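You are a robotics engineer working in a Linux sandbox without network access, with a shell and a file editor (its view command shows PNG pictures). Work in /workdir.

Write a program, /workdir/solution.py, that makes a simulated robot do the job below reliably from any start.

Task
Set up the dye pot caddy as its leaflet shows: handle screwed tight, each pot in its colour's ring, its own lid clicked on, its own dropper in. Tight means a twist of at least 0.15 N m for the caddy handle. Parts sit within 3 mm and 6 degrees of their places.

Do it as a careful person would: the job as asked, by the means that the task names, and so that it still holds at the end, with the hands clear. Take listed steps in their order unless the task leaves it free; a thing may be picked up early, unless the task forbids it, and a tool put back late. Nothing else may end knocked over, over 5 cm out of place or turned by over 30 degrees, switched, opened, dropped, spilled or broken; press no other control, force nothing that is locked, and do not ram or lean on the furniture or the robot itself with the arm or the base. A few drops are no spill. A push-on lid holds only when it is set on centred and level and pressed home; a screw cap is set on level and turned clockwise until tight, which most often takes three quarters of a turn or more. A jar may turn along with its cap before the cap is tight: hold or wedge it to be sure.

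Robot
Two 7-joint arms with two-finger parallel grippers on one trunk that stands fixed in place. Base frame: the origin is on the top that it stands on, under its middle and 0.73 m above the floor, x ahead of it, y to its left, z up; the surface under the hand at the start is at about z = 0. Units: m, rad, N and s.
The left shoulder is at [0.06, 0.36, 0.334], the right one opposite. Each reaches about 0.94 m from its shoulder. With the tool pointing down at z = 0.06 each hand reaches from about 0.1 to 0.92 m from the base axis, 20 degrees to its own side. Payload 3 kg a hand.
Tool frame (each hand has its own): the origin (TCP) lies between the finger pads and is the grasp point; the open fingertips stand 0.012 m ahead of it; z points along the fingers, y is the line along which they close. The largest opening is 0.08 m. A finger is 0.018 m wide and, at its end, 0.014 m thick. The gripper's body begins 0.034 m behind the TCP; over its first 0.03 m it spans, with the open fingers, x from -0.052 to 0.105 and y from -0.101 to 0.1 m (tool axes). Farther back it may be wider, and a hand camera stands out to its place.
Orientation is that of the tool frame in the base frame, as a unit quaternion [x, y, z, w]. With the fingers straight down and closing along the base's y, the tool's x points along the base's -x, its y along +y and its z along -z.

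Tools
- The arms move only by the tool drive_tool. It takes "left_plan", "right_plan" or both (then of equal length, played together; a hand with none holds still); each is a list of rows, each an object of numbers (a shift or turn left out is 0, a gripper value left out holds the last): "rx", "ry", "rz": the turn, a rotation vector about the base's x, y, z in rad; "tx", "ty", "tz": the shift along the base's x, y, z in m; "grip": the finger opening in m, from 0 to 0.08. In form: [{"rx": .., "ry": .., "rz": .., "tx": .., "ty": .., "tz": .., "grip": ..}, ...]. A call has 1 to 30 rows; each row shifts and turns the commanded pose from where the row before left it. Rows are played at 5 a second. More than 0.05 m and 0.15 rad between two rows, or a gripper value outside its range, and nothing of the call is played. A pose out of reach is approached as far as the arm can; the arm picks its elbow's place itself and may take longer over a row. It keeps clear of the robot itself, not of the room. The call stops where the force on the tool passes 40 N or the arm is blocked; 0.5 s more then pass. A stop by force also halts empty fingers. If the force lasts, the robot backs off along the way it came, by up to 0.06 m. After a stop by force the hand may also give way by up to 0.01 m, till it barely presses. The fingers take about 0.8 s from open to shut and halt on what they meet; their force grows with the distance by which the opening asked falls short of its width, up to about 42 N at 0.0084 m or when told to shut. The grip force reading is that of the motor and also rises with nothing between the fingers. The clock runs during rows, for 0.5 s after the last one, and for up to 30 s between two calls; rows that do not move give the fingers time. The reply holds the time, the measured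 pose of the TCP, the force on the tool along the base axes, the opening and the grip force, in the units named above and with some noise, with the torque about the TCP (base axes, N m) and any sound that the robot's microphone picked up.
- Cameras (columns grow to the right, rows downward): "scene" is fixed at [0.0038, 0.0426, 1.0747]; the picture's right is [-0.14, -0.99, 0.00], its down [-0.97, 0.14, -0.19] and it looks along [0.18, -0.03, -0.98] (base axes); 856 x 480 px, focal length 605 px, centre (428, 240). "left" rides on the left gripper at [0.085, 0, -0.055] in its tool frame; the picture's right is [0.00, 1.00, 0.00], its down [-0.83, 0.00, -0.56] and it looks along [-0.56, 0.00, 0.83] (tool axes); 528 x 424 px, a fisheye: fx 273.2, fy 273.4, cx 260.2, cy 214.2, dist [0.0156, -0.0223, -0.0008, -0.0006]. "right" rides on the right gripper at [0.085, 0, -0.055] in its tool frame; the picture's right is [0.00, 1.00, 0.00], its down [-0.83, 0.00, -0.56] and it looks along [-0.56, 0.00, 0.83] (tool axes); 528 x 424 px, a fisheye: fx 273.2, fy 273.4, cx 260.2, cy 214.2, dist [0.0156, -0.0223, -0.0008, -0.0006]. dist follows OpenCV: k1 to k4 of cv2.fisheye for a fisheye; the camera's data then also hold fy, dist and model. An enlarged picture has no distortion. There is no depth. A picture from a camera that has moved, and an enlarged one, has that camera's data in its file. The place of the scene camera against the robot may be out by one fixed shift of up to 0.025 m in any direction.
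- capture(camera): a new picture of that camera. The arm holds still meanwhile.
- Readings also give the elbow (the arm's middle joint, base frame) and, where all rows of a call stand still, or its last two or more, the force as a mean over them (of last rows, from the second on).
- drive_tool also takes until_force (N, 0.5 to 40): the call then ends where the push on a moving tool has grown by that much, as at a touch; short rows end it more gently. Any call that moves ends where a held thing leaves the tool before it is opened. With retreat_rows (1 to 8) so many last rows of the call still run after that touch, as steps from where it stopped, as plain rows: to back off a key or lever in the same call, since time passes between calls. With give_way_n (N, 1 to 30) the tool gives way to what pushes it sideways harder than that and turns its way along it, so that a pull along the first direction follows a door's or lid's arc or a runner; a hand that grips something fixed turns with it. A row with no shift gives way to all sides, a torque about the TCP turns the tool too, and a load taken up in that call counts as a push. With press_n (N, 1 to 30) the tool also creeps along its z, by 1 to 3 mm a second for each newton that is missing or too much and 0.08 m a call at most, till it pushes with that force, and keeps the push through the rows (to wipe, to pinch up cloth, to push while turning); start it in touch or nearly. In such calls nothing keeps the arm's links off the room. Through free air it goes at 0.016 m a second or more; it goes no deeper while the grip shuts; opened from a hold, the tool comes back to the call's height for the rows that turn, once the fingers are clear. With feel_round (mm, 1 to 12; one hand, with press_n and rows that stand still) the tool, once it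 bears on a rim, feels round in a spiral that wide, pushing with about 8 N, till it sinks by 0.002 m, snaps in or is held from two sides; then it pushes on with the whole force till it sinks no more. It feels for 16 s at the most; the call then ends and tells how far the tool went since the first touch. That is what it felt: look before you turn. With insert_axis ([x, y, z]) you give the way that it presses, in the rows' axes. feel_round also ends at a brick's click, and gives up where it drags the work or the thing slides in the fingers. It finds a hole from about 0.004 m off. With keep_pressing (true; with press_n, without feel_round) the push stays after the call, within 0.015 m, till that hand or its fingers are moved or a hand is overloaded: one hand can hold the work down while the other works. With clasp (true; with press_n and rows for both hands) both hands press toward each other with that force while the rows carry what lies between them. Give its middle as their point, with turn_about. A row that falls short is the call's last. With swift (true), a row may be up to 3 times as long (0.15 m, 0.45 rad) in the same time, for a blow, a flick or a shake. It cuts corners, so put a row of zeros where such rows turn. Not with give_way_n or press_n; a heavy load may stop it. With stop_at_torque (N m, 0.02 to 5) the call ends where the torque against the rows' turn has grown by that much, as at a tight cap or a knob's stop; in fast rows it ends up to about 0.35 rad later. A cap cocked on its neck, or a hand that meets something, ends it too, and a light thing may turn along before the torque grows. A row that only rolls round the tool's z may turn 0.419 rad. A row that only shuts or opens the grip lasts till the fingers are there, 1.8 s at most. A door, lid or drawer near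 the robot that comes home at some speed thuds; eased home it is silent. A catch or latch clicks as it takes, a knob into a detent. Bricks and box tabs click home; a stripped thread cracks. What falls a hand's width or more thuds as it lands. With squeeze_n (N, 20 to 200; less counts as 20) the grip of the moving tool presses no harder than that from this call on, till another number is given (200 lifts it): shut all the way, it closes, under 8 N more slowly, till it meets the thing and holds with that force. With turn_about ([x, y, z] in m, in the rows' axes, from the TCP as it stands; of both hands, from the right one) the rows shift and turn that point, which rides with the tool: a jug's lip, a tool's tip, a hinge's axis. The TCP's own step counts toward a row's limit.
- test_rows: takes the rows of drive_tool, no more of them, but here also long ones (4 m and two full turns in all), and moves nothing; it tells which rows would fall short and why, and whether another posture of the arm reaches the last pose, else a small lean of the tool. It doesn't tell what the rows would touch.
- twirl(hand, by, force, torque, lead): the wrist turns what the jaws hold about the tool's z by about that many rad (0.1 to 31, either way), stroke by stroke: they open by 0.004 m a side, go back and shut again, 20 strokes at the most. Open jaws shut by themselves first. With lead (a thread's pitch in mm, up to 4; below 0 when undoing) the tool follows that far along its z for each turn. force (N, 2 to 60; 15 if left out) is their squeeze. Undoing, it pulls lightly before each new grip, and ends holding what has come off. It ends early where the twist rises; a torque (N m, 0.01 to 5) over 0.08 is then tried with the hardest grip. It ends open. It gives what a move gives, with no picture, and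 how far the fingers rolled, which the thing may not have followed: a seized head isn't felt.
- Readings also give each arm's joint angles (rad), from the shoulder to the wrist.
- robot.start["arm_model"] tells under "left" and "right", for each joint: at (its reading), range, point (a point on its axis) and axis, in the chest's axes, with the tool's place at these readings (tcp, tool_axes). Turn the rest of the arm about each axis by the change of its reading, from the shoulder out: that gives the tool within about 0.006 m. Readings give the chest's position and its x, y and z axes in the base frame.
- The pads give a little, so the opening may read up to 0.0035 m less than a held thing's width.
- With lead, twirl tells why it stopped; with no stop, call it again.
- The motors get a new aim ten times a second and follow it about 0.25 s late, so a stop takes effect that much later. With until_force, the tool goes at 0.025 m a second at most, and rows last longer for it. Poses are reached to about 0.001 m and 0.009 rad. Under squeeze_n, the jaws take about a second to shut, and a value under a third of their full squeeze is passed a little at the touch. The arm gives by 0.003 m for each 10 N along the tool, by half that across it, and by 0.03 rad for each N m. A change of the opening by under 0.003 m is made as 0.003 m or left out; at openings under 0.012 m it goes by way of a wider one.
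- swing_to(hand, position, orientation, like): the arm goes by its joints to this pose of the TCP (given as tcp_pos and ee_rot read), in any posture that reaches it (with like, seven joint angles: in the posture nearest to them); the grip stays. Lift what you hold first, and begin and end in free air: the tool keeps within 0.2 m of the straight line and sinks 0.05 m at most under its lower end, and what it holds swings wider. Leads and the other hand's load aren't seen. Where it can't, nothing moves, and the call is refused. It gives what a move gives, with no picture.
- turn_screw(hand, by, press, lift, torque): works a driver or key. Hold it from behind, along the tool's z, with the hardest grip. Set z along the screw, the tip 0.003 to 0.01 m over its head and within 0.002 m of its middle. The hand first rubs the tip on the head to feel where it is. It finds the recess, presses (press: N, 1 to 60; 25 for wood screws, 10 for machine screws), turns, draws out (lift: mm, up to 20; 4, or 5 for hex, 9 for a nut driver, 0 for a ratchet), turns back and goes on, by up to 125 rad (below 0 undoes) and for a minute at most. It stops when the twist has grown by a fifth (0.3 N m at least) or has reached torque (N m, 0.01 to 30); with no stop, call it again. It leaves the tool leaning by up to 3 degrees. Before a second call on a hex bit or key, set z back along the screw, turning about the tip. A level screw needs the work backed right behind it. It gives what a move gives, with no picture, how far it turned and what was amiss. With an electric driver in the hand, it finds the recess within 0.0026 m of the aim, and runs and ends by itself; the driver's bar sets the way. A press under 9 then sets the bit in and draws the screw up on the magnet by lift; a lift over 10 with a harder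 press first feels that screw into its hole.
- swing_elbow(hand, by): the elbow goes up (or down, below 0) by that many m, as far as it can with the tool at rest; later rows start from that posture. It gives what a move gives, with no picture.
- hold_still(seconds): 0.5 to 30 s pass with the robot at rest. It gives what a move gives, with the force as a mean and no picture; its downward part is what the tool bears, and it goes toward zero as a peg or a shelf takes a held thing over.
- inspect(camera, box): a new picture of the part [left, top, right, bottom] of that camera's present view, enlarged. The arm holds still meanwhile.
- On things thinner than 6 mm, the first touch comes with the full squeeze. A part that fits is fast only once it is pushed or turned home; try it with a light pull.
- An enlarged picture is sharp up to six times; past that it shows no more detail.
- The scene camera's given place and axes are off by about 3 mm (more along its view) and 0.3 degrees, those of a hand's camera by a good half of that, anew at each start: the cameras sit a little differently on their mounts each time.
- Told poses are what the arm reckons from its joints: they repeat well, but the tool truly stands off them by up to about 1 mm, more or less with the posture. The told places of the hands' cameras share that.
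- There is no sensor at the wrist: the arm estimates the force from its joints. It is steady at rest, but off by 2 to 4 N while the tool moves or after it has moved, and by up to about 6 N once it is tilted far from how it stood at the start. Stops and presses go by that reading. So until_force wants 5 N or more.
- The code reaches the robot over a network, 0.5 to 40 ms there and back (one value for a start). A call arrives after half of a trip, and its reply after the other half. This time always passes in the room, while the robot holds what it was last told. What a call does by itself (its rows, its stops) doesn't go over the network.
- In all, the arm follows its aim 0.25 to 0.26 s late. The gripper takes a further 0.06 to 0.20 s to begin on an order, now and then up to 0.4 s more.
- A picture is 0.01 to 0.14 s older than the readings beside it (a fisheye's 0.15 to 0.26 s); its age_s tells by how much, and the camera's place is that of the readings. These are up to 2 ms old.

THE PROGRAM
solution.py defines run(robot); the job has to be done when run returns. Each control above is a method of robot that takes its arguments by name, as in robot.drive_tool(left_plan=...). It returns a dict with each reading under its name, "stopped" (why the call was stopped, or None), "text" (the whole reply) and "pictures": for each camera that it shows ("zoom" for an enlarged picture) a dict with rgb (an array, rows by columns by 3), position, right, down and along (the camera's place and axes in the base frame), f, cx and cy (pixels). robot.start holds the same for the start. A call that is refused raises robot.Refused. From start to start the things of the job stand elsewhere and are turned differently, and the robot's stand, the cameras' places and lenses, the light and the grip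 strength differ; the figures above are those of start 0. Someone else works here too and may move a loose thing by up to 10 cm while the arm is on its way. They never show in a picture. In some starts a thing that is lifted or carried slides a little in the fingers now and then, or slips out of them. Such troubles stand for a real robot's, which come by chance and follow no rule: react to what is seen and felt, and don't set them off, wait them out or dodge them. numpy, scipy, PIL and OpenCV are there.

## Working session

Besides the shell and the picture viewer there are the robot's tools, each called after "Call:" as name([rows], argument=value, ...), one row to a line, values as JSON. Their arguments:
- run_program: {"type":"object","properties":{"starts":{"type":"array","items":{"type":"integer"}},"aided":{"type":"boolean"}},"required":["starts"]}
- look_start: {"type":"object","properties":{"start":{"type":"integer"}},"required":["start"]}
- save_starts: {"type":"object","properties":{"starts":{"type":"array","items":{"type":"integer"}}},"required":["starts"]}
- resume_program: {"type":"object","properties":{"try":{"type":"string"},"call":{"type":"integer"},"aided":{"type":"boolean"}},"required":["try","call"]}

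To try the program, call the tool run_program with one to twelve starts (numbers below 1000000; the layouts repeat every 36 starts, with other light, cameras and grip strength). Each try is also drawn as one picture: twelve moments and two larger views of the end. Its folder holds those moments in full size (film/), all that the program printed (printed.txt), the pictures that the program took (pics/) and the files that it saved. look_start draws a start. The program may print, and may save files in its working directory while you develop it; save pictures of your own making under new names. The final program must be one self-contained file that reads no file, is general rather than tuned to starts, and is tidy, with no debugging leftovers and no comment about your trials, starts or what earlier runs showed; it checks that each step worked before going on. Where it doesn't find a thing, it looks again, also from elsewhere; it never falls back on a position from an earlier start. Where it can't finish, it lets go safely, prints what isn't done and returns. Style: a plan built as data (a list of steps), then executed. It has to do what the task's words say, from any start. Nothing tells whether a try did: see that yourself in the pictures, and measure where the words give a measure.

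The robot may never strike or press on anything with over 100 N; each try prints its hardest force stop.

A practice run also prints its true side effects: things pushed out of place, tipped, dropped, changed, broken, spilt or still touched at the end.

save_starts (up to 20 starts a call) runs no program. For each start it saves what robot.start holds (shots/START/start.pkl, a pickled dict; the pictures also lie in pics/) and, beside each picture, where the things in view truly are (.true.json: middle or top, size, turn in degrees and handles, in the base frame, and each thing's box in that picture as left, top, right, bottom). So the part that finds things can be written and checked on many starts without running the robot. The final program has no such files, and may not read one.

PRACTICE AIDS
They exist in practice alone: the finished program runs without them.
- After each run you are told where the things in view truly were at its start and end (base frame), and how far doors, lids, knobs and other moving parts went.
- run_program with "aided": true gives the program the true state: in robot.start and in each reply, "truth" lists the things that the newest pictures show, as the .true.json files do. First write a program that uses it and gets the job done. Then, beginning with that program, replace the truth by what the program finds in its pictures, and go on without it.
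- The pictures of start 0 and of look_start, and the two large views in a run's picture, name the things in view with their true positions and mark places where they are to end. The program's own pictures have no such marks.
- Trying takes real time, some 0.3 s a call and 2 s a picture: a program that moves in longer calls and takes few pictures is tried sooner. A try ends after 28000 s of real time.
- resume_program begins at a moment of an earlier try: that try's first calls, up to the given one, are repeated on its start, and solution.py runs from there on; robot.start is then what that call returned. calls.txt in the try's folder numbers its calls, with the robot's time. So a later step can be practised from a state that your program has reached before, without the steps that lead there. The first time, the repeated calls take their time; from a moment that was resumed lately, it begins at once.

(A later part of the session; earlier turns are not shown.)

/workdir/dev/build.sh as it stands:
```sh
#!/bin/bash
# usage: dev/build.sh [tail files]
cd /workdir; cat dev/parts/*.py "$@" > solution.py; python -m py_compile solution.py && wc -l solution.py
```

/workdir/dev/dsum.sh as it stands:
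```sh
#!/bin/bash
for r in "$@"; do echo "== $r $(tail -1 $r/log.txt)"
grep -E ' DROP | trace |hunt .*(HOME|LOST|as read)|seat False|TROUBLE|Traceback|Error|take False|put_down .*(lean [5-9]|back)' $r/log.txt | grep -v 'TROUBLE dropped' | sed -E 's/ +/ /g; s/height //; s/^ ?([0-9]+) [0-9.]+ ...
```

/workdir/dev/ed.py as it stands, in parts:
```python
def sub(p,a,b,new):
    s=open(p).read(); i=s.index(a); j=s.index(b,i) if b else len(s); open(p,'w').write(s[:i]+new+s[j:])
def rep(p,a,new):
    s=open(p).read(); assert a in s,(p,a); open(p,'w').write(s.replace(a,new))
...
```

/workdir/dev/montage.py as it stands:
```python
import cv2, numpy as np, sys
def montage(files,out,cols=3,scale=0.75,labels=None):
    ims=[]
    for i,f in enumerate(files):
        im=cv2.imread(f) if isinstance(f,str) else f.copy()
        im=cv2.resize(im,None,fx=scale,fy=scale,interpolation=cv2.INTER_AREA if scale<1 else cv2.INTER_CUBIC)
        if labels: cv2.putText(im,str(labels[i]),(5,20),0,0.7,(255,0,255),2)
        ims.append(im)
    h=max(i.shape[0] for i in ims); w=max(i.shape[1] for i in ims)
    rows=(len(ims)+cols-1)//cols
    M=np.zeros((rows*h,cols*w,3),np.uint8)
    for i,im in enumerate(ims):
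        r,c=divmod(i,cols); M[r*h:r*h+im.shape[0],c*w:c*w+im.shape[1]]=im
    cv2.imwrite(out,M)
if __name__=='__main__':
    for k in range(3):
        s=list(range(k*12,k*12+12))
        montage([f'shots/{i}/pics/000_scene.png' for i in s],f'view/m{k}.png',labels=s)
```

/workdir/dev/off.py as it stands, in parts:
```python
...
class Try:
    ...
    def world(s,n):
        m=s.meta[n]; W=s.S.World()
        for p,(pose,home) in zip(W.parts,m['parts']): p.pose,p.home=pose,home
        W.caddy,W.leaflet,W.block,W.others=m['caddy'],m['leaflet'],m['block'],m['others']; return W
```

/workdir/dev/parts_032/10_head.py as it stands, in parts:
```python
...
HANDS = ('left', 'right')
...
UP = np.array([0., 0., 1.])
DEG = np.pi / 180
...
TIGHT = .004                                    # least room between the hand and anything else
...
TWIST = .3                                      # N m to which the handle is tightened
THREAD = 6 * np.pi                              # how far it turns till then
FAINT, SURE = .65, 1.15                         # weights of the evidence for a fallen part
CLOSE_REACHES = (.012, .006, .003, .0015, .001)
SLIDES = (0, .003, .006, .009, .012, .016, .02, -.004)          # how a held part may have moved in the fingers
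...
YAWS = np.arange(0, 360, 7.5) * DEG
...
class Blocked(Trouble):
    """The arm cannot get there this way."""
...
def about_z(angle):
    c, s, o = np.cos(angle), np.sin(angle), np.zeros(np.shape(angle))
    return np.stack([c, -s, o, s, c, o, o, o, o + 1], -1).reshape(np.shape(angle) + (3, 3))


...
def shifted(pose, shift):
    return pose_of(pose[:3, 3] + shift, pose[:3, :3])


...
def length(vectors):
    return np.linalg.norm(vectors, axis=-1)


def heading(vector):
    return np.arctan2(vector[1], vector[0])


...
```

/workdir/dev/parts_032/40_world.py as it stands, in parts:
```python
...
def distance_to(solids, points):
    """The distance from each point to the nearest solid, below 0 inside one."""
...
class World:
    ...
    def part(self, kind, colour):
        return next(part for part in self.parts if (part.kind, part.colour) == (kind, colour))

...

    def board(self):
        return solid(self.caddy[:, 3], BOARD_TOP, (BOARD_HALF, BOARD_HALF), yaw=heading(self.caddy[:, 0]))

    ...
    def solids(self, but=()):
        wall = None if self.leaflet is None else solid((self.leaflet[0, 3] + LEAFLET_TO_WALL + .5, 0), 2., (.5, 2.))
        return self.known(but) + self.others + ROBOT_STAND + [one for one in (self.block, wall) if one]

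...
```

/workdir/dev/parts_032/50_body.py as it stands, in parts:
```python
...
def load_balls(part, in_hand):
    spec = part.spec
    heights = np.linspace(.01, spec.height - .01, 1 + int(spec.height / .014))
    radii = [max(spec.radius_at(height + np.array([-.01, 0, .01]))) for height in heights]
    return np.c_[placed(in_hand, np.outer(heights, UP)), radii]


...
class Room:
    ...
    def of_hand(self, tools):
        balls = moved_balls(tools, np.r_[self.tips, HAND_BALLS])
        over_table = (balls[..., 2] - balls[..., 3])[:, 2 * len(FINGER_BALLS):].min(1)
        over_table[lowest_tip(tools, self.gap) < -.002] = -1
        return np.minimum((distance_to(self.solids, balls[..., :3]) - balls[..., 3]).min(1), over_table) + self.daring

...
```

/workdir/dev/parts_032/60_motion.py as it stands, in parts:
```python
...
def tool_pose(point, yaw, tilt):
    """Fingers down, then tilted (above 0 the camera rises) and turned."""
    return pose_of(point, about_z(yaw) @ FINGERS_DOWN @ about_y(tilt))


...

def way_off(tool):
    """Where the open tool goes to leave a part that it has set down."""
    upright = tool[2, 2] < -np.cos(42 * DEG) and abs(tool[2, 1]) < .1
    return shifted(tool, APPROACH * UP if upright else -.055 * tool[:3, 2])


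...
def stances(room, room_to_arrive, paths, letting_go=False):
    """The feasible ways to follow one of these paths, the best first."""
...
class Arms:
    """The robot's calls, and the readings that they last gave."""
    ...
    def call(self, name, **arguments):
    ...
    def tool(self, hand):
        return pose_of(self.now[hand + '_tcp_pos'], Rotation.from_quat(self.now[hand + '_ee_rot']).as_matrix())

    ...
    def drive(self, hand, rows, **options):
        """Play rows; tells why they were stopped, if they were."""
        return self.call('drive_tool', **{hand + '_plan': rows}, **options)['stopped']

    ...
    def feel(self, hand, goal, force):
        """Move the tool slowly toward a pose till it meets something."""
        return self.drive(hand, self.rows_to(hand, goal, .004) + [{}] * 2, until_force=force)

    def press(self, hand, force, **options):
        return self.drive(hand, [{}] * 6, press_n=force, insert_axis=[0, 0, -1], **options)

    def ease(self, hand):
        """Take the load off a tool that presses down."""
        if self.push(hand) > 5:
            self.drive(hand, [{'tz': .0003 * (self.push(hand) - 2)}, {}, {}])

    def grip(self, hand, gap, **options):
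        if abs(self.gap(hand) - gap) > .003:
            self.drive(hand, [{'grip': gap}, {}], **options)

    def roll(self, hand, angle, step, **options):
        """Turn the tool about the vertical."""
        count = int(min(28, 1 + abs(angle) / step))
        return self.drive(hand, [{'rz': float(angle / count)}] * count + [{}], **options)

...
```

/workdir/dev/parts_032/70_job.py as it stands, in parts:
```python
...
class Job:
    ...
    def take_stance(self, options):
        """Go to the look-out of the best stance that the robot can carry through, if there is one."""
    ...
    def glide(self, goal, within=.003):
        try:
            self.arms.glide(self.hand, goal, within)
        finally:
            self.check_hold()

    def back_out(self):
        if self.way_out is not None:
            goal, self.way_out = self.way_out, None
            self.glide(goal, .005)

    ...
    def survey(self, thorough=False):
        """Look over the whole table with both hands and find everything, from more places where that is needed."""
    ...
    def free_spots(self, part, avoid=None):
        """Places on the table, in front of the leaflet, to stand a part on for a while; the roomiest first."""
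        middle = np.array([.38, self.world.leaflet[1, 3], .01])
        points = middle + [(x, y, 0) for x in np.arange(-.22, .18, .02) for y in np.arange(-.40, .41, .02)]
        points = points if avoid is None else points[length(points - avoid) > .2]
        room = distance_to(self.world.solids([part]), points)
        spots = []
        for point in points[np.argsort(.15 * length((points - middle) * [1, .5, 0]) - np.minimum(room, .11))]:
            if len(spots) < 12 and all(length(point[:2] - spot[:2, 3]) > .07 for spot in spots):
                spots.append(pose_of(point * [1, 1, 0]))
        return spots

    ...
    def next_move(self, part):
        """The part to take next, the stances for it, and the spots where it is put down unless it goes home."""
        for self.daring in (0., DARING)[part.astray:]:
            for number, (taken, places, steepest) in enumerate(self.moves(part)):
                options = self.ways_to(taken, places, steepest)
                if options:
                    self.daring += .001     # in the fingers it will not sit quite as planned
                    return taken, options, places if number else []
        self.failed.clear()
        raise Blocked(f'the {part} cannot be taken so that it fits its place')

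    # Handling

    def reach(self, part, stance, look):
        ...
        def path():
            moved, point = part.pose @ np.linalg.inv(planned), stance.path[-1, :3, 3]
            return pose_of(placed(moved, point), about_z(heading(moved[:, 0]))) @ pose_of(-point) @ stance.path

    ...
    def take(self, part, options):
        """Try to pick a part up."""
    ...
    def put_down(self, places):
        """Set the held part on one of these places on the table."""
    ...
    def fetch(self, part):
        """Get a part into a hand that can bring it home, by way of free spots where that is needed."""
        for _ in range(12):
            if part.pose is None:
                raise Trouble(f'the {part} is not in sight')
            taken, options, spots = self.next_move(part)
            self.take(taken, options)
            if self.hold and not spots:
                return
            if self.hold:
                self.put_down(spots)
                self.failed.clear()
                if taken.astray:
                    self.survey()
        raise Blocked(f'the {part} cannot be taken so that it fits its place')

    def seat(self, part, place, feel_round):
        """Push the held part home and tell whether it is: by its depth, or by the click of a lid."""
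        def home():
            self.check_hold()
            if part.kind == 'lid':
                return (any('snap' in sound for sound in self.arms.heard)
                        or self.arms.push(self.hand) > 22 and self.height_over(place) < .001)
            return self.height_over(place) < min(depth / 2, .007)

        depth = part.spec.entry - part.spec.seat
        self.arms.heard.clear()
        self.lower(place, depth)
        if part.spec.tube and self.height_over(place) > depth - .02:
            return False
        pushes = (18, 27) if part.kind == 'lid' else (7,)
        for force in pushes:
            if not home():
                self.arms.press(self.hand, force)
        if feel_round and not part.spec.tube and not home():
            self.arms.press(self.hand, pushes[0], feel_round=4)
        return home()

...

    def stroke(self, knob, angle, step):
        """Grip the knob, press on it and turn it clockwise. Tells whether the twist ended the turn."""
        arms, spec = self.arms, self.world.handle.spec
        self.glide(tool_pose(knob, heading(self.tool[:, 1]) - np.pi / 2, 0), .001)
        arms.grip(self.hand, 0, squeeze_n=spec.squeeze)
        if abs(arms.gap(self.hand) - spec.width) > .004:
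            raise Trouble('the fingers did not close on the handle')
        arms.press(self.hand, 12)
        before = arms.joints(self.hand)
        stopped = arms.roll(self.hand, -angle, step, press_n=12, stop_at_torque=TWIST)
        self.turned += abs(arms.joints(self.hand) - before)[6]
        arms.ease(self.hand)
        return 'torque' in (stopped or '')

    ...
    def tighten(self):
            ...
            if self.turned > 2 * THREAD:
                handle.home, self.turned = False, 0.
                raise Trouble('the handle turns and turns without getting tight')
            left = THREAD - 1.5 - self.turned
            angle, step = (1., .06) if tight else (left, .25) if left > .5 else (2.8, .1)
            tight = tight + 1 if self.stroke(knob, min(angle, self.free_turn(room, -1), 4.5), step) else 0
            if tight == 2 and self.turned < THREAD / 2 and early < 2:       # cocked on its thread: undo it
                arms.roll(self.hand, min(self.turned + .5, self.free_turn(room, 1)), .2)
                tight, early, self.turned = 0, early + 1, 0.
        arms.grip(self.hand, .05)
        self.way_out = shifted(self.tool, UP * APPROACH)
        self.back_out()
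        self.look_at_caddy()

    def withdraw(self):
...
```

```bash
cd /workdir; W=100 dev/dsum.sh runs/031* | cut -c1-420; grep -h "tq" runs/032_start324/log.txt | cut -c1-330 | sed -E 's/ +/ /g'; cat dev/off.py | head -70
```

```text
== runs/031_start0 1188 2050.8 END cpu 495
42 
DROP handle lift .0762|79 tr 4 w 1.92 lean 92 [ .388 -.396 .019] ERR [ 0.8 -0.7 -1.3] tilt 92|93 
DROP handle swing .2591|154 tr 4 w 1.68 lean 92 [.449 .241 .019] ERR [ 1.1 -0.8 -0.7] tilt 92|172 
DROP handle lower .0371|239 tr 4 w 1.65 lean 92 [ .332 -.455 0.02 ] ERR [ 1.7 -0.4 -0. ] tilt 92|251 put_down [ .313 -.3826 .022 ] lean 92|253 travel TROUBLE the handle slipped out of the fingers|320 tr 4 w 0.17 lean 92 [ 0.24 -.429 0.02 ] ERR [ 1.8 -0.3 1. ] tilt 92|326 tr 2 w 1.29 lean 92 [ 0.24 -.429 0.02 ] ERR [ 1.8 -0.3 1. ] tilt 92|363 put_down [ .313 -.3827 .022 ] lean 92|397 glide TROUBLE the handle slipped o
DROP red pot swing .1264|673 tr 4 w 1.93 lean 86 [.439 .256 .025] ERR [-0.3 -0.2 1.3] tilt 87|744 
DROP blue pot lower .0692|807 tr 4 w 1.92 lean 86 [.439 .256 .026] ERR [-0.1 -0.3 1.7] tilt 87|811 travel TROUBLE the arm does not take the posture asked for|819 tr 4 w 0.74 lean 0 [ .295 -.099 .037] ERR [ 1. -0.7 0.3] tilt 0|827 tr 4 w 0.78 lean 0 [ .295 -.099 .037] ERR [ 1. -0.7 0.3] tilt 0|827 hunt blue pot HOME cpu 7.7|827 fit_part TROUBLE the red pot cannot be taken so that it fits its place|887 tr 4 w 1.86 lean
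== runs/031_start1 1269 1978.9 END cpu 399
52 
DROP handle lower .0376|91 tr 4 w 1.96 lean 0 [ 0.47 -.344 .068] ERR [ 0.1 -0.5 0.9] tilt 0|102 
DROP handle swing .0953|163 tr 4 w 1.81 lean 92 [ .525 -.422 0.02 ] ERR [ 0.5 0.5 -0. ] tilt 92|267 
DROP red pot swing .1298|330 tr 4 w 1.45 lean 1 [ .357 -.038 .054] ERR [-0.8 -0.8 1. ] tilt 0|366 
DROP yellow pot swing .1242|406 tr 4 w 1.89 lean 87 [.264 .215 .027] ERR [-0.4 0.3 2.7] tilt 87|470 
DROP green pot swing .1333|534 tr 4 w 0.99 lean 0 [.375 0.04 .059] ERR [-0.5 -0.1 5.9] tilt 0|539 travel TROUBLE the arm does not take the posture asked for|545 travel TROUBLE the arm does not take the posture asked for|549 travel TROUBLE the arm does not take the posture asked for|555 tr 4 w 1.32 lean 2 [.374 0.04 .055] ERR [-0.9 -0.1 1.9] tilt 0|599 seat False 12.4 mm, off [0.3 1.3] |661 
DROP yellow lid swing .1546|697 tr 3 w 2.50 lean 179 [ .247 -.175 .013] ERR [ 0.2 -0.7 1.7] tilt 180|705 put_down [ 0.4 -.1819 .0289] lean 90|723 look_at TROUBLE the yellow lid is not where it was|799 
DROP blue lid lower .0963|864 tr 4 w 1.33 lean 0 [.237 .112 .069] ERR [-0.4 -1.2 0.1] tilt 0|895 take TROUBLE the fingers did not close on the yellow lid|957 take TROUBLE the fingers met something on the way to the yellow lid|1018 take TROUBLE the fingers met something on the way to the yellow lid|1079 take TROUBLE the fingers met something on the way to the yellow lid|1141 take TROUBLE the fingers did not close on t
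== runs/031_start4  642 1177.7 END cpu 1231
71 
DROP handle swing .091|107 tr 3 w 1.73 lean 0 [ .247 -.204 .065] ERR [-0.6 0.3 -1.7] tilt 0|225 fit_part TROUBLE the yellow pot cannot be taken so that it fits its place|253 fit_part TROUBLE the yellow pot cannot be taken so that it fits its place|327 fit_part TROUBLE the yellow pot cannot be taken so that it fits its place|381 fit_part TROUBLE the yellow pot cannot be taken so that it fits its place|433 fit_part TRO
== runs/031_start9 1651 2608.9 END cpu 522
45 
DROP handle swing .1236|107 tr 4 w 1.19 lean 80 [.326 .023 .034] ERR [-0.7 -0.6 -0.4] tilt 80|283 check_surroundings TROUBLE something has been moved|419 
DROP green lid lower .0965|483 tr 4 w 1.45 lean 0 [.436 0.19 .068] ERR [-0.8 0.2 -1. ] tilt 0|570 glide TROUBLE the yellow dropper slipped out of the fingers|608 tr 4 w 1.71 lean 9 [.473 .424 .058] ERR [-0.1 0.7 0.2] tilt 8|619 
DROP yellow dropper swing .178|654 tr 3 w 1.88 lean 92 [.565 .444 .012] ERR [-0.1 1.2 0.7] tilt 90|694 
DROP blue dropper swing .1018|752 tr 2 w 1.86 lean 90 [.565 .443 .011] ERR [ 0.3 0.4 -0.2] tilt 90|760 travel TROUBLE the arm does not take the posture asked for|764 tr 4 w 1.38 lean 98 [0.47 0.26 .043] ERR [ 1.2 0.3 -1.8] tilt 105|764 fit_part TROUBLE the blue dropper cannot be taken so that it fits its place|820 tr 2 w 1.95 lean 85 [.565 .444 .009] ERR [-0.1 1.3 -2.1] tilt 90|828 travel TROUBLE the arm does not tak
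 85 133.2 drive r [ 0. 0. 0. 0. 0. -4.5] {'press_n': 12, 'stop_at_torque': 0.3} -> p [ 0.3402 -0.157 0.1428] F [-4. -2. 10.] gap 0.0347 tq [-0.11, 0.37, 0.26]
 92 148.6 drive r [ 0. 0. 0. 0. 0. -4.5] {'press_n': 12, 'stop_at_torque': 0.3} -> p [ 0.3399 -0.1573 0.1432] F [-6. -2. 12.] gap 0.0343 tq [-0.08, 0.19, 0.22]
 99 164.1 drive r [ 0. 0. 0. 0. 0. -4.5] {'press_n': 12, 'stop_at_torque': 0.3} -> p [ 0.3402 -0.1579 0.1431] F [-6. -2. 12.] gap 0.0347 tq [-0.21, 0.32, 0.08]
 106 178.8 drive r [ 0. 0. 0. 0. 0. -4.5] {'press_n': 12, 'stop_at_torque': 0.3} -> p [ 0.3406 -0.1581 0.1434] F [-4. -3. 14.] gap 0.0347 tq [0.24, 0.09, 0.09]
 113 191.4 drive r [ 0. 0. 0. 0. 0. -2.8] {'press_n': 12, 'stop_at_torque': 0.3} -> p [ 0.3411 -0.1583 0.1437] F [-1. -1. 1.] gap 0.0347 STOP: stopped in row 8 (right hand): the torque grew by the amount asked; the commanded pose is now the measured one tq [-0.14, 0.01, 0.09]
 118 198.5 drive r [ 0. 0. 0. 0. 0. -1.] {'press_n': 12, 'stop_at_torque': 0.3} -> p [ 0.34 -0.1582 0.1437] F [-1. -2. 2.] gap 0.0347 STOP: stopped in row 3 (right hand): the torque grew by the amount asked; the commanded pose is now the measured one tq [0.15, 0.01, 0.09]
# offline helpers: load parts as one module + survey pictures
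import glob, json, sys, types, cv2, numpy as np
sys.path.insert(0,'/workdir/dev')
from layouts import things
from montage import montage
def load(upto='99'):
    m=types.ModuleType('sol'); sys.modules['sol']=m
    src=''.join(open(f).read() for f in sorted(glob.glob('/workdir/dev/parts/*.py')) if f.split('/')[-1][:2]<=upto)
    open('/tmp/sol_src.py','w').write(src); exec(compile(src,'/tmp/sol_src.py','exec'),m.__dict__); return m
def raw(f):
    d=json.load(open(f[:-4]+'.json')); d['rgb']=cv2.imread(f)[...,::-1].copy(); return d
CAMAX=np.array([[0,1,0],[-.8255,0,-.5644],[-.5644,0,.8255]])
def tool_of(S,d):
    A=np.array([d['right'],d['down'],d['along']]); R=A.T@CAMAX; return S.pose_of(np.array(d['position'])-R@[.085,0,-.055],R)
def picture(S,f,hand=None,gap=.08,**k):
    hand=hand or ('left' if 'left' in f.split('/')[-1] else 'right'); d=raw(f)
    p=S.Picture(d,S.white_of(raw('/'.join(f.split('/')[:-1])+f'/000_{hand}.png')['rgb']),tool_of(S,d),gap,**k); p.rgb=d['rgb']; return p
SURV=(0,1,3,7,9,10,11,13,15,19,21,29)
def survey(S,s): return [picture(S,f) for f in sorted(glob.glob(f'/workdir/runs/013_start{s}/pics/*.png')) if '000_' not in f]
def draw(S,p,items,scale=1):
    im=cv2.resize(p.rgb[...,::-1].copy(),None,fx=scale,fy=scale,interpolation=cv2.INTER_CUBIC)
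    for model,pose in items:
        for c,X,N in S.outline(p,model,pose):
            for u in p.project(X): cv2.circle(im,tuple(np.int32(((u+.5)*scale-.5)*16)),int(16*max(.6,.4*scale)),(255,0,255),-1,cv2.LINE_AA,4)
    return im
def calibrated(S,f,hand=None,gap=.08):
    hand=hand or ('left' if 'left' in f.split('/')[-1] else 'right')
    return picture(S,f,hand,gap,mount=S.mount_of(picture(S,'/'.join(f.split('/')[:-1])+f'/000_{hand}.png')))
def survey(S,s): return [calibrated(S,f) for f in sorted(glob.glob(f'/workdir/runs/013_start{s}/pics/*.png')) if '000_' not in f]
import pickle
class Try:
    """pictures of a try by the call number of log.txt, with the world as it was known then"""
    def __init__(s,S,R):
        s.S=S; s.R=R=glob.glob(f'/workdir/runs/{R}*')[0]; meta=pickle.load(open(R+'/pics.pkl','rb'))
        files=[f for f in sorted(glob.glob(R+'/pics/*.png'),key=lambda f:int(f.split('/')[-1].split('_')[0])) if '/000_' not in f]
        s.meta={m['n']:dict(m,file=f) for m,f in zip(meta,files)}
        for h in ('left','right'):
            ms=[m for m in s.meta.values() if m['hand']==h]
            if ms and np.abs(ms[0]['eye']).max()<.02:
                d=json.load(open(ms[0]['file'][:-4]+'.json')); mount=S.placed(np.linalg.inv(ms[0]['tool']),d['position'])+ms[0]['eye']
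                for m in ms: m['old']=S.placed(np.linalg.inv(m['tool']),json.load(open(m['file'][:-4]+'.json'))['position'])+m['eye']; m['eye']=mount
    def pic(s,n,old=False):
        m=s.meta[n]; d=raw(m['file']); p=s.S.Picture(d,m['white'],m['tool'],m['gap'],m['old' if old else 'eye']); p.rgb=d['rgb']; return p
    def world(s,n):
        m=s.meta[n]; W=s.S.World()
        for p,(pose,home) in zip(W.parts,m['parts']): p.pose,p.home=pose,home
        W.caddy,W.leaflet,W.block,W.others=m['caddy'],m['leaflet'],m['block'],m['others']; return W
```

```bash
cd /workdir; awk '$1>=106 && $1<=123' runs/032_start324/log.txt | cut -c1-190 | sed -E 's/ +/ /g'; sed -n 112,124p runs/032_start324/calls.txt | cut -c1-200; cat dev/tail_probe.py | head -40
```

```text
 106 178.8 drive r [ 0. 0. 0. 0. 0. -4.5] {'press_n': 12, 'stop_at_torque': 0.3} -> p [ 0.3406 -0.1581 0.1434] F [-4. -3. 14.] gap 0.0347 tq [0.24, 0.09, 0.09]
 107 179.9 drive r [0. 0. 0.0034 0. 0. 0. ] -> p [ 0.3405 -0.1582 0.1434] F [ 0. -2. 2.] gap 0.0347 
 108 181.2 drive r [0 0 0 0 0 0] -> p [ 0.3405 -0.1582 0.1434] F [ 1. -2. 1.] gap 0.0496 
 109 184.3 drive r [0. 0. 0. 0. 0. 4.5] -> p [ 0.3401 -0.1577 0.143 ] F [ 1. -1. 1.] gap 0.0496 
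 110 185.7 drive r [ 0.0002 0. 0.0013 -0.0039 -0.0011 0. ] -> p [ 0.3411 -0.1578 0.1439] F [-0. -0. -1.] gap 0.0496 
 111 187.5 drive r [0 0 0 0 0 0] {'squeeze_n': 200} -> p [ 0.341 -0.1577 0.1439] F [-0. -0. -0.] gap 0.0347 
 112 189.2 drive r [0 0 0 0 0 0] {'press_n': 12} -> p [ 0.3411 -0.1576 0.1439] F [-4. -4. 13.] gap 0.0347 
 113 191.4 drive r [ 0. 0. 0. 0. 0. -2.8] {'press_n': 12, 'stop_at_torque': 0.3} -> p [ 0.3411 -0.1583 0.1437] F [-1. -1. 1.] gap 0.0347 STOP: stopped in row 8 (right hand): 
 114 192.5 drive r [0 0 0 0 0 0] -> p [ 0.3411 -0.1583 0.1437] F [-1. 0. 0.] gap 0.0496 
 115 193.8 drive r [-0.0008 0.0006 0.0006 0.0061 0.0016 -0. ] -> p [ 0.3401 -0.1573 0.1444] F [ 0. -1. -0.] gap 0.0496 
 116 195.4 drive r [0 0 0 0 0 0] {'squeeze_n': 200} -> p [ 0.34 -0.1577 0.1442] F [ 2. -2. -0.] gap 0.0347 
 117 197.2 drive r [0 0 0 0 0 0] {'press_n': 12} -> p [ 0.34 -0.158 0.1437] F [-2. -8. 11.] gap 0.0347 
 118 198.5 drive r [ 0. 0. 0. 0. 0. -1.] {'press_n': 12, 'stop_at_torque': 0.3} -> p [ 0.34 -0.1582 0.1437] F [-1. -2. 2.] gap 0.0347 STOP: stopped in row 3 (right hand): the to
 119 199.6 drive r [0 0 0 0 0 0] -> p [ 0.3399 -0.1582 0.1437] F [ 0. -0. 1.] gap 0.0496 
 120 201.4 drive r [0. 0. 0.08 0. 0. 0. ] -> p [ 0.34 -0.1581 0.2234] F [-0. -2. -1.] gap 0.0496 
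 121 201.4 inspect r {'box': [143, 18, 365, 241]} 
 121 201.4 look_at_caddy [ 0.3413 -0.1585 0. ] 172.9 score 0.91
 121 201.4 tighten turned 17.8 
 121 201.4 fit_part ========== red pot
 121 201.4 take red pot 376 options
 122 207.6 swing r dq 0.03 -> p [ 0.515 -0.5464 0.453 ] F [-1. 0. 1.] gap 0.0496 
 123 210.0 swing r dq 0.04 -> p [ 0.2092 -0.8685 0.4971] F [0. 1. 0.] gap 0.0496 
112 189.2 s drive_tool
113 191.4 s drive_tool
114 192.5 s drive_tool
115 193.8 s drive_tool
116 195.4 s drive_tool
117 197.2 s drive_tool
118 198.5 s drive_tool
119 199.6 s drive_tool
120 201.4 s drive_tool
121 201.4 s inspect
122 207.6 s swing_to
123 210.0 s swing_to
124 211.8 s drive_tool

# ---- probe
import re
def run(robot):
    job = Job(robot); job.start(); arms = job.arms
    part = job.world.part('lid', 'green'); pt = placed(part.pose, UP * .017); print(pt)
    job.use('right'); arms.grip('right', .04)
    out = open('probe.txt', 'w')
    for q in ([0.87, 0.51, 0.58, 2.23, -1.87, 0.22, 1.69],):
        job.travel('right', np.array(q))
        for tilt in (-25, -30, -35, -40):
            for yaw in range(60, 136, 15):
                line = []
                for back in (0, .005):
                    goal = kept_above(tool_pose(pt, yaw * DEG, tilt * DEG), .012, .04)
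                    goal = shifted(goal, -back * np.array([np.cos(yaw * DEG), np.sin(yaw * DEG), 0]))
                    a = shifted(goal, -.08 * goal[:3, 2]); t = arms.tool('right')
                    rows = [dict(zip(('tx', 'ty', 'tz', 'rx', 'ry', 'rz'), map(float, np.r_[a[:3, 3] - t[:3, 3], turn_between(t, a)])))]
                    rows += [dict(zip(('tx', 'ty', 'tz'), map(float, .02 * goal[:3, 2])))] * 4
                    r = arms.call('test_rows', right_plan=rows).get('right hand would fall short')
                    line.append((r or 'ok')[:230])
                print(tilt, yaw, '%.3f' % job.room('right', .04, [part]).of_hand(goal[None])[0], *line, sep=' | ', file=out, flush=True)
```

```bash
cd /workdir; cat > dev/tail_tight.py <<'E'

# ---- probe: torque needed to undo the handle
def run(robot):
    arms = Arms(robot); h = 'right'
    def show(label):
        r = arms.call('hold_still', seconds=1.); tq = r[h + '_wrist_torque']; F = r[h + '_force']
        t = arms.call('capture', camera=h).get('truth', [])
        y = {x['name']: x.get('yaw') for x in t if x['name'] in ('pot caddy', 'caddy handle')}
        print(label, 'tool %.2f' % (heading(arms.tool(h)[:, 1]) / DEG), 'tq', tq[2], 'Fz', F[2], y)
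    show('open')
    arms.grip(h, 0, squeeze_n=200); show('shut')
    arms.press(h, 28); show('pressed')
    for k in range(14):
        arms.drive(h, [{'rz': .004}] * 4 + [{}] * 2); show('undo %d' % k)
    arms.grip(h, .05); show('open')
E
dev/build.sh dev/tail_tight.py
```

```text
1954 solution.py
```

Call:
resume_program(try="032_start324", call=119, aided=true)

```text
start 324: the program ran to its end; ended at 256 s after 53 calls; force stops 0; side effects: none; picture: runs/033_start324/film.png
truly, at the start (base frame, m): pot caddy middle [0.341, -0.159, 0.019], turned 172.0 degrees; dye pot middle [0.242, -0.342, 0.029], turned 66.0 degrees; dropper middle [0.354, 0.223, 0.058], turned -108.0 degrees; dye pot middle [0.174, 0.129, 0.029], turned -117.0 degrees; dropper middle [0.382, 0.314, 0.058], turned -108.0 degrees; dye pot middle [0.158, -0.164, 0.029], turned 115.0 degrees; dropper middle [0.339, 0.177, 0.058], turned -108.0 degrees; dye pot middle [0.328, 0.069, 0.029], turned -75.0 degrees; dropper middle [0.368, 0.271, 0.058], turned -108.0 degrees; caddy handle middle [0.387, -0.393, 0.02], turned 63.0 degrees; pot lid middle [0.133, 0.24, 0.011], turned -135.0 degrees; pot lid middle [0.204, 0.041, 0.011], turned -83.0 degrees; pot lid middle [0.236, 0.373, 0.011], turned -150.0 degrees; pot lid middle [0.111, 0.024, 0.011], turned 32.0 degrees; dye pot caddy leaflet middle [0.576, -0.103, 0.133], turned -90.0 degrees; dropper block middle [0.36, 0.246, 0.02], turned -108.0 degrees
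truly, at the end (base frame, m): pot caddy middle [0.341, -0.158, 0.019], turned 173.0 degrees; dye pot middle [0.242, -0.342, 0.029], turned 66.0 degrees; dropper middle [0.354, 0.223, 0.058], turned -108.0 degrees; dye pot middle [0.174, 0.129, 0.029], turned -117.0 degrees; dropper middle [0.382, 0.314, 0.058], turned -108.0 degrees; dye pot middle [0.158, -0.164, 0.029], turned 115.0 degrees; dropper middle [0.339, 0.177, 0.058], turned -108.0 degrees; dye pot middle [0.328, 0.069, 0.029], turned -75.0 degrees; dropper middle [0.368, 0.271, 0.058], turned -108.0 degrees; caddy handle middle [0.341, -0.158, 0.091], turned 23.0 degrees; pot lid middle [0.133, 0.24, 0.011], turned -135.0 degrees; pot lid middle [0.204, 0.041, 0.011], turned -83.0 degrees; pot lid middle [0.236, 0.373, 0.011], turned -150.0 degrees; pot lid middle [0.111, 0.024, 0.011], turned 32.0 degrees; dye pot caddy leaflet middle [0.576, -0.103, 0.133], turned -90.0 degrees; dropper block middle [0.36, 0.246, 0.02], turned -108.0 degrees
open tool -106.32 tq 0.26 Fz 0.8 {'pot caddy': 173.0, 'caddy handle': 17.0}
shut tool -106.32 tq 0.26 Fz 0.9 {'pot caddy': 173.0, 'caddy handle': 17.0}
pressed tool -106.21 tq 0.38 Fz 24.5 {'pot caddy': 173.0, 'caddy handle': 17.0}
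undo 0 tool -105.74 tq 0.16 Fz 22.4 {'pot caddy': 173.0, 'caddy handle': 17.0}
undo 1 tool -104.48 tq 0.1 Fz 22.8 {'pot caddy': 173.0, 'caddy handle': 17.0}
undo 2 tool -103.55 tq 0.17 Fz 21.8 {'pot caddy': 173.0, 'caddy handle': 17.0}
undo 3 tool -102.63 tq 0.15 Fz 21.8 {'pot caddy': 173.0, 'caddy handle': 17.0}
undo 4 tool -101.93 tq 0.18 Fz 19.1 {'pot caddy': 173.0, 'caddy handle': 17.0}
undo 5 tool -100.78 tq 0.09 Fz 19.7 {'pot caddy': 173.0, 'caddy handle': 17.0}
undo 6 tool -100.33 tq 0.07 Fz 19.3 {'pot caddy': 173.0, 'caddy handle': 17.0}
undo 7 tool -99.40 tq 0.17 Fz 20.7 {'pot caddy': 173.0, 'caddy handle': 18.0}
undo 8 tool -98.49 tq 0.03 Fz 19.0 {'pot caddy': 173.0, 'caddy handle': 18.0}
undo 9 tool -97.45 tq 0.08 Fz 19.3 {'pot caddy': 173.0, 'caddy handle': 19.0}
undo 10 tool -96.54 tq 0.02 Fz 19.0 {'pot caddy': 173.0, 'caddy handle': 20.0}
undo 11 tool -95.50 tq -0.05 Fz 17.0 {'pot caddy': 173.0, 'caddy handle': 21.0}
undo 12 tool -94.58 tq 0.0 Fz 17.0 {'pot caddy': 173.0, 'caddy handle': 22.0}
undo 13 tool -93.55 tq 0.05 Fz 16.3 {'pot caddy': 173.0, 'caddy handle': 23.0}
open tool -93.55 tq 0.23 Fz -0.1 {'pot caddy': 173.0, 'caddy handle': 23.0}
```

```bash
cd /workdir; cat > dev/tail_tight.py <<'E'

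# ---- probe: torque needed to undo the handle
def run(robot):
    arms = Arms(robot); h = 'right'
    def show(label):
        rs = [arms.call('hold_still', seconds=.5) for _ in range(14)]
        t = arms.call('capture', camera=h).get('truth', [])
        y = [x.get('yaw') for x in t if x['name'] in ('pot caddy', 'caddy handle')]
        print(label, 'tool %.1f' % (heading(arms.tool(h)[:, 1]) / DEG), 'tq %.3f' % np.mean([r[h + '_wrist_torque'][2] for r in rs]), 'Fz', rs[-1][h + '_force'][2], y)
    show('open')
    arms.grip(h, 0, squeeze_n=200); show('shut')
    arms.press(h, 22); show('pressed')
    for d in [.06] * 4 + [.12] * 6 + [-.12] * 6 + [-.06] * 8:
        arms.drive(h, [{'rz': d / 6}] * 6 + [{}] * 2); show('turn %.2f' % d)
    arms.grip(h, .05); show('open')
E
dev/build.sh dev/tail_tight.py
```

```text
1954 solution.py
```

Call:
resume_program(try="032_start324", call=119, aided=true)

```text
start 324: the program ran to its end; ended at 653 s after 447 calls; force stops 0; side effects: none; picture: runs/034_start324/film.png
truly, at the start (base frame, m): pot caddy middle [0.341, -0.159, 0.019], turned 172.0 degrees; dye pot middle [0.242, -0.342, 0.029], turned 66.0 degrees; dropper middle [0.354, 0.223, 0.058], turned -108.0 degrees; dye pot middle [0.174, 0.129, 0.029], turned -117.0 degrees; dropper middle [0.382, 0.314, 0.058], turned -108.0 degrees; dye pot middle [0.158, -0.164, 0.029], turned 115.0 degrees; dropper middle [0.339, 0.177, 0.058], turned -108.0 degrees; dye pot middle [0.328, 0.069, 0.029], turned -75.0 degrees; dropper middle [0.368, 0.271, 0.058], turned -108.0 degrees; caddy handle middle [0.387, -0.393, 0.02], turned 63.0 degrees; pot lid middle [0.133, 0.24, 0.011], turned -135.0 degrees; pot lid middle [0.204, 0.041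, 0.011], turned -83.0 degrees; pot lid middle [0.236, 0.373, 0.011], turned -150.0 degrees; pot lid middle [0.111, 0.024, 0.011], turned 32.0 degrees; dye pot caddy leaflet middle [0.576, -0.103, 0.133], turned -90.0 degrees; dropper block middle [0.36, 0.246, 0.02], turned -108.0 degrees
truly, at the end (base frame, m): pot caddy middle [0.341, -0.158, 0.019], turned 173.0 degrees; dye pot middle [0.242, -0.342, 0.029], turned 66.0 degrees; dropper middle [0.354, 0.223, 0.058], turned -108.0 degrees; dye pot middle [0.174, 0.129, 0.029], turned -117.0 degrees; dropper middle [0.382, 0.314, 0.058], turned -108.0 degrees; dye pot middle [0.158, -0.164, 0.029], turned 115.0 degrees; dropper middle [0.339, 0.177, 0.058], turned -108.0 degrees; dye pot middle [0.328, 0.069, 0.029], turned -75.0 degrees; dropper middle [0.368, 0.271, 0.058], turned -108.0 degrees; caddy handle middle [0.341, -0.158, 0.091], turned 15.0 degrees; pot lid middle [0.133, 0.24, 0.011], turned -135.0 degrees; pot lid middle [0.204, 0.041, 0.011], turned -83.0 degrees; pot lid middle [0.236, 0.373, 0.011], turned -150.0 degrees; pot lid middle [0.111, 0.024, 0.011], turned 32.0 degrees; dye pot caddy leaflet middle [0.576, -0.103, 0.133], turned -90.0 degrees; dropper block middle [0.36, 0.246, 0.02], turned -108.0 degrees
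open tool -106.3 tq 0.260 Fz 0.8 [173.0, 17.0]
shut tool -106.2 tq 0.268 Fz 0.9 [173.0, 17.0]
pressed tool -106.3 tq 0.248 Fz 20.2 [173.0, 17.0]
turn 0.06 tool -102.9 tq -0.022 Fz 16.0 [173.0, 17.0]
turn 0.06 tool -99.6 tq 0.057 Fz 17.9 [173.0, 19.0]
turn 0.06 tool -96.1 tq -0.091 Fz 15.5 [173.0, 21.0]
turn 0.06 tool -93.0 tq -0.045 Fz 13.8 [173.0, 24.0]
turn 0.12 tool -86.0 tq 0.084 Fz 13.7 [173.0, 31.0]
turn 0.12 tool -78.4 tq 0.274 Fz 12.6 [173.0, 38.0]
turn 0.12 tool -72.2 tq 0.188 Fz 12.0 [173.0, 44.0]
turn 0.12 tool -64.9 tq 0.086 Fz 10.9 [173.0, 51.0]
turn 0.12 tool -57.8 tq 0.229 Fz 8.4 [173.0, 58.0]
turn 0.12 tool -50.8 tq 0.151 Fz 9.8 [173.0, 65.0]
turn -0.12 tool -58.0 tq -0.017 Fz 8.7 [173.0, 59.0]
turn -0.12 tool -64.7 tq 0.054 Fz 9.1 [173.0, 52.0]
turn -0.12 tool -71.7 tq 0.104 Fz 8.2 [173.0, 45.0]
turn -0.12 tool -78.4 tq 0.109 Fz 10.1 [173.0, 39.0]
turn -0.12 tool -85.4 tq 0.256 Fz 6.5 [173.0, 32.0]
turn -0.12 tool -92.1 tq 0.244 Fz 7.9 [173.0, 25.0]
turn -0.06 tool -95.7 tq 0.325 Fz 7.5 [173.0, 22.0]
turn -0.06 tool -99.2 tq 0.254 Fz 8.3 [173.0, 19.0]
turn -0.06 tool -102.3 tq 0.211 Fz 8.6 [173.0, 16.0]
turn -0.06 tool -105.3 tq 0.558 Fz 7.9 [173.0, 15.0]
turn -0.06 tool -108.8 tq 0.294 Fz 4.9 [173.0, 15.0]
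turn -0.06 tool -112.5 tq 0.244 Fz 5.9 [173.0, 15.0]
turn -0.06 tool -116.1 tq 0.240 Fz 4.4 [173.0, 15.0]
turn -0.06 tool -119.8 tq 0.364 Fz 5.5 [173.0, 15.0]
open tool -119.8 tq 0.231 Fz 0.6 [173.0, 15.0]
```

```bash
cd /workdir; cat > dev/tail_tight.py <<'E'

# ---- probe: what the last strokes do
def run(robot):
    arms = Arms(robot); h = 'right'
    def show(label):
        r = arms.now
        t = arms.call('capture', camera=h).get('truth', [])
        y = [x.get('yaw') for x in t if x['name'] in ('pot caddy', 'caddy handle')]
        print(label, 'tool %.1f' % (heading(arms.tool(h)[:, 1]) / DEG), 'tq %.2f' % r[h + '_wrist_torque'][2], 'Fz', r[h + '_force'][2], y, (r.get('stopped') or '')[:18], r.get('heard') or '')
    show('start')
    for angle, step, o in ((2.8, .1, dict(stop_at_torque=.3)), (1., .06, dict(stop_at_torque=.3)), (1., .06, dict(stop_at_torque=.3)), (.2, .02, {}), (.3, .06, {}), (1., .06, dict(stop_at_torque=.3))):
        arms.roll(h, -angle, step, press_n=12, **o); show('roll %s %s' % (angle, o))
        arms.ease(h); arms.grip(h, .05); show('  open')
        arms.grip(h, 0, squeeze_n=200); arms.press(h, 12); show('  pressed')
    print([x for x in arms.call('capture', camera=h)['truth'] if x['name'] == 'caddy handle'])
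E
dev/build.sh dev/tail_tight.py
```

```text
1954 solution.py
```

Call:
resume_program(try="032_start324", call=112, aided=true)

```text
start 324: the program ran to its end; ended at 229 s after 46 calls; force stops 0; side effects: pots handle is still touched; picture: runs/035_start324/film.png
truly, at the start (base frame, m): pot caddy middle [0.341, -0.159, 0.019], turned 172.0 degrees; dye pot middle [0.242, -0.342, 0.029], turned 66.0 degrees; dropper middle [0.354, 0.223, 0.058], turned -108.0 degrees; dye pot middle [0.174, 0.129, 0.029], turned -117.0 degrees; dropper middle [0.382, 0.314, 0.058], turned -108.0 degrees; dye pot middle [0.158, -0.164, 0.029], turned 115.0 degrees; dropper middle [0.339, 0.177, 0.058], turned -108.0 degrees; dye pot middle [0.328, 0.069, 0.029], turned -75.0 degrees; dropper middle [0.368, 0.271, 0.058], turned -108.0 degrees; caddy handle middle [0.387, -0.393, 0.02], turned 63.0 degrees; pot lid middle [0.133, 0.24, 0.011], turned -135.0 degrees; pot lid middle [0.204, 0.041, 0.011], turned -83.0 degrees; pot lid middle [0.236, 0.373, 0.011], turned -150.0 degrees; pot lid middle [0.111, 0.024, 0.011], turned 32.0 degrees; dye pot caddy leaflet middle [0.576, -0.103, 0.133], turned -90.0 degrees; dropper block middle [0.36, 0.246, 0.02], turned -108.0 degrees
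truly, at the end (base frame, m): pot caddy middle [0.339, -0.157, 0.019], turned 173.0 degrees; dye pot middle [0.242, -0.342, 0.029], turned 66.0 degrees; dropper middle [0.354, 0.223, 0.058], turned -108.0 degrees; dye pot middle [0.174, 0.129, 0.029], turned -117.0 degrees; dropper middle [0.382, 0.314, 0.058], turned -108.0 degrees; dye pot middle [0.158, -0.164, 0.029], turned 115.0 degrees; dropper middle [0.339, 0.177, 0.058], turned -108.0 degrees; dye pot middle [0.328, 0.069, 0.029], turned -75.0 degrees; dropper middle [0.368, 0.271, 0.058], turned -108.0 degrees; caddy handle middle [0.34, -0.157, 0.091], turned 17.0 degrees; pot lid middle [0.133, 0.24, 0.011], turned -135.0 degrees; pot lid middle [0.204, 0.041, 0.011], turned -83.0 degrees; pot lid middle [0.236, 0.373, 0.011], turned -150.0 degrees; pot lid middle [0.111, 0.024, 0.011], turned 32.0 degrees; dye pot caddy leaflet middle [0.576, -0.103, 0.133], turned -90.0 degrees; dropper block middle [0.36, 0.246, 0.02], turned -108.0 degrees
start tool -59.5 tq 0.11 Fz 13.4 [172.0, 64.0]  
roll 2.8 {'stop_at_torque': 0.3} tool -102.7 tq 0.05 Fz 1.6 [172.0, 20.0] stopped in row 9 ( 
  open tool -102.2 tq 0.17 Fz 0.7 [172.0, 20.0]  
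  pressed tool -102.3 tq 0.23 Fz 11.9 [172.0, 20.0]  
roll 1.0 {'stop_at_torque': 0.3} tool -112.4 tq 0.21 Fz 0.1 [173.0, 15.0] stopped in row 4 ( 
  open tool -112.4 tq 0.25 Fz -0.2 [173.0, 15.0]  
  pressed tool -112.4 tq 0.24 Fz 12.0 [173.0, 15.0]  
roll 1.0 {'stop_at_torque': 0.3} tool -113.7 tq 0.16 Fz 0.0 [174.0, 16.0] stopped in row 2 ( 
  open tool -113.1 tq 0.27 Fz 0.0 [174.0, 17.0]  
  pressed tool -113.1 tq 0.27 Fz 12.0 [174.0, 17.0]  
roll 0.2 {} tool -123.6 tq 0.61 Fz 12.8 [174.0, 16.0]  
  open tool -124.6 tq 0.17 Fz 0.2 [173.0, 15.0]  
  pressed tool -124.6 tq 0.19 Fz 11.5 [173.0, 15.0]  
roll 0.3 {} tool -140.8 tq 0.68 Fz 11.7 [173.0, 15.0]  
  open tool -141.2 tq 0.22 Fz 0.1 [173.0, 15.0]  
  pressed tool -141.3 tq 0.42 Fz 11.7 [173.0, 15.0]  
roll 1.0 {'stop_at_torque': 0.3} tool -142.1 tq 0.00 Fz 1.0 [173.0, 17.0] stopped in row 2 ( 
  open tool -142.1 tq 0.17 Fz 0.5 [173.0, 17.0]  
  pressed tool -142.1 tq 0.15 Fz 13.2 [173.0, 17.0]  
[{'name': 'caddy handle', 'centre': [0.34, -0.157, 0.091], 'size': [0.044, 0.044, 0.134], 'yaw': 17.0, 'tilt': 0, 'foot_top_z': [0.024, 0.158]}]
```

```bash
cd /workdir
cat > /tmp/e.py <<'E'
import sys; sys.path.insert(0,'/workdir/dev')
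from ed import *
rep(H,"""THREAD = 6 * np.pi                              # how far it turns till then
""","""THREAD = 6 * np.pi                              # how far it turns till then
NIP = .2                                        # the last turn, in which the pads slip on the knob
""")
rep(J,"    def stroke(self, knob, angle, step):","    def stroke(self, knob, angle, step, twist=TWIST):")
rep(J,"press_n=12, stop_at_torque=TWIST)","press_n=12, stop_at_torque=twist)")
rep(J,"""                tight, early, self.turned = 0, early + 1, 0.
        arms.grip(self.hand, .05)
""","""                tight, early, self.turned = 0, early + 1, 0.
        arms.grip(self.hand, .05)
        arms.roll(self.hand, NIP, .1)
        self.stroke(knob, NIP, .03, 3 * TWIST)      # takes up what the wrist undoes as it springs back from a stop
        arms.grip(self.hand, .05)
""")
# nudge
rep(M,"def way_off(tool):",'''def shoves(part, solids, middle):
    """Straight ways along the table that take a part to more room, toward a middle point; the best first."""
    balls, found = load_balls(part, part.pose), []
    for way in about_z(YAWS[::2])[:, :, 0]:
        shifts = np.outer(np.arange(0, .17, .01), way)
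        rooms = (distance_to(solids, balls[:, :3] + shifts[:, None]) - balls[:, 3]).min(1)
        inside = (np.abs(balls[:, :3].mean(0) + shifts - middle)[:, :2] < [.22, .42]).all(1)
        worths = (np.minimum(rooms, .07) - .1 * length(shifts)) * inside
        worths[np.minimum.accumulate(rooms) < min(rooms[0], TIGHT) - .003] = 0
        if worths[2:].max() > max(worths[0], 0) + .005:
            found.append((worths[2:].max(), shifts[2 + worths[2:].argmax()]))
    return [shift for _, shift in sorted(found, key=lambda one: -one[0])]


def shoving_paths(part, shift):
    """Paths on which the shut fingers come down behind a part and push it along."""
    balls, way = load_balls(part, part.pose), shift / length(shift)
    middle = balls[:, :3].mean(0)
    behind = middle - way * ((middle - balls[:, :3]) @ way + balls[:, 3]).max()
    behind[2] = max(middle[2], .017)
    stops = [UP * .1 - .02 * way, UP * .05 - .02 * way, -.02 * way, shift / 2, shift]
    return np.array([[tool_pose(behind + stop, yaw, tilt) for stop in stops]
                     for yaw in YAWS[::3] for tilt in np.array([0, -15, 15, 30]) * DEG])


def way_off(tool):''')
rep(J,"""        middle = np.array([.38, self.world.leaflet[1, 3], .01])
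        points = middle""","""        middle = self.world.middle()
        points = middle""")
rep(W,"    def board(self):",'''    def middle(self):
        """The middle of the table in front of the leaflet."""
        return np.array([.38, self.leaflet[1, 3], .01])

    def board(self):''')
rep(J,"""        self.failed.clear()
        raise Blocked(f'the {part} cannot be taken so that it fits its place')

    # Handling
""","""        return part, [], []

    # Handling

    def shove(self, part):
        \"\"\"Push a part that lies too close to something out into the open. Tells whether there was a way.\"\"\"
        def options(hand, shift):
            room, room_with_part = self.room(hand, 0., [part]), self.room(hand, 0.)
            paths = shoving_paths(part, shift)
            paths = paths[(room_with_part.of_hand(paths[:, 1]) > TIGHT) & (room_with_part.of_hand(paths[:, 2]) > TIGHT)]
            return stances(room, self.room(hand, .08), paths)

        for shift in shoves(part, self.world.solids([part]), self.world.middle()):
            stance = self.take_stance([one for hand in HANDS for one in options(hand, shift)])
            if stance:
                self.arms.grip(self.hand, 0, squeeze_n=20)
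                self.fresh, self.opening, self.way_out, part.astray = False, 0., stance.path[0], True
                self.glide(stance.path[1], .001)
                if not self.arms.feel(self.hand, stance.path[2], 9):
                    self.arms.feel(self.hand, stance.path[-1], 9)
                    self.way_out = shifted(self.tool, stance.path[0, :3, 3] - stance.path[2, :3, 3])
                self.back_out()
                return True
        return False
""")
sub(J,"            taken, options, spots = self.next_move(part)","    def seat(",'''            taken, options, spots = self.next_move(part)
            if options:
                self.take(taken, options)
            elif not ((part.astray or part.lying) and self.shove(part)):
                break
            if self.hold and not spots:
                return
            if self.hold:
                self.put_down(spots)
                self.failed.clear()
            if taken.astray and (spots or not options):
                self.survey()
        self.failed.clear()
        raise Blocked(f'the {part} cannot be taken so that it fits its place')

''')
E
python /tmp/e.py; grep -n "def fetch" -A24 dev/parts/70_job.py
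```

```text
470:    def fetch(self, part):
471-        """Get a part into a hand that can bring it home, by way of free spots where that is needed."""
472-        for _ in range(12):
473-            if part.pose is None:
474-                raise Trouble(f'the {part} is not in sight')
475-            taken, options, spots = self.next_move(part)
476-            if options:
477-                self.take(taken, options)
478-            elif not ((part.astray or part.lying) and self.shove(part)):
479-                break
480-            if self.hold and not spots:
481-                return
482-            if self.hold:
483-                self.put_down(spots)
484-                self.failed.clear()
485-            if taken.astray and (spots or not options):
486-                self.survey()
487-        self.failed.clear()
488-        raise Blocked(f'the {part} cannot be taken so that it fits its place')
489-
490-    def seat(self, part, place, feel_round):
491-        """Push the held part home and tell whether it is: by its depth, or by the click of a lid."""
492-        def home():
493-            self.check_hold()
494-            if part.kind == 'lid':
```

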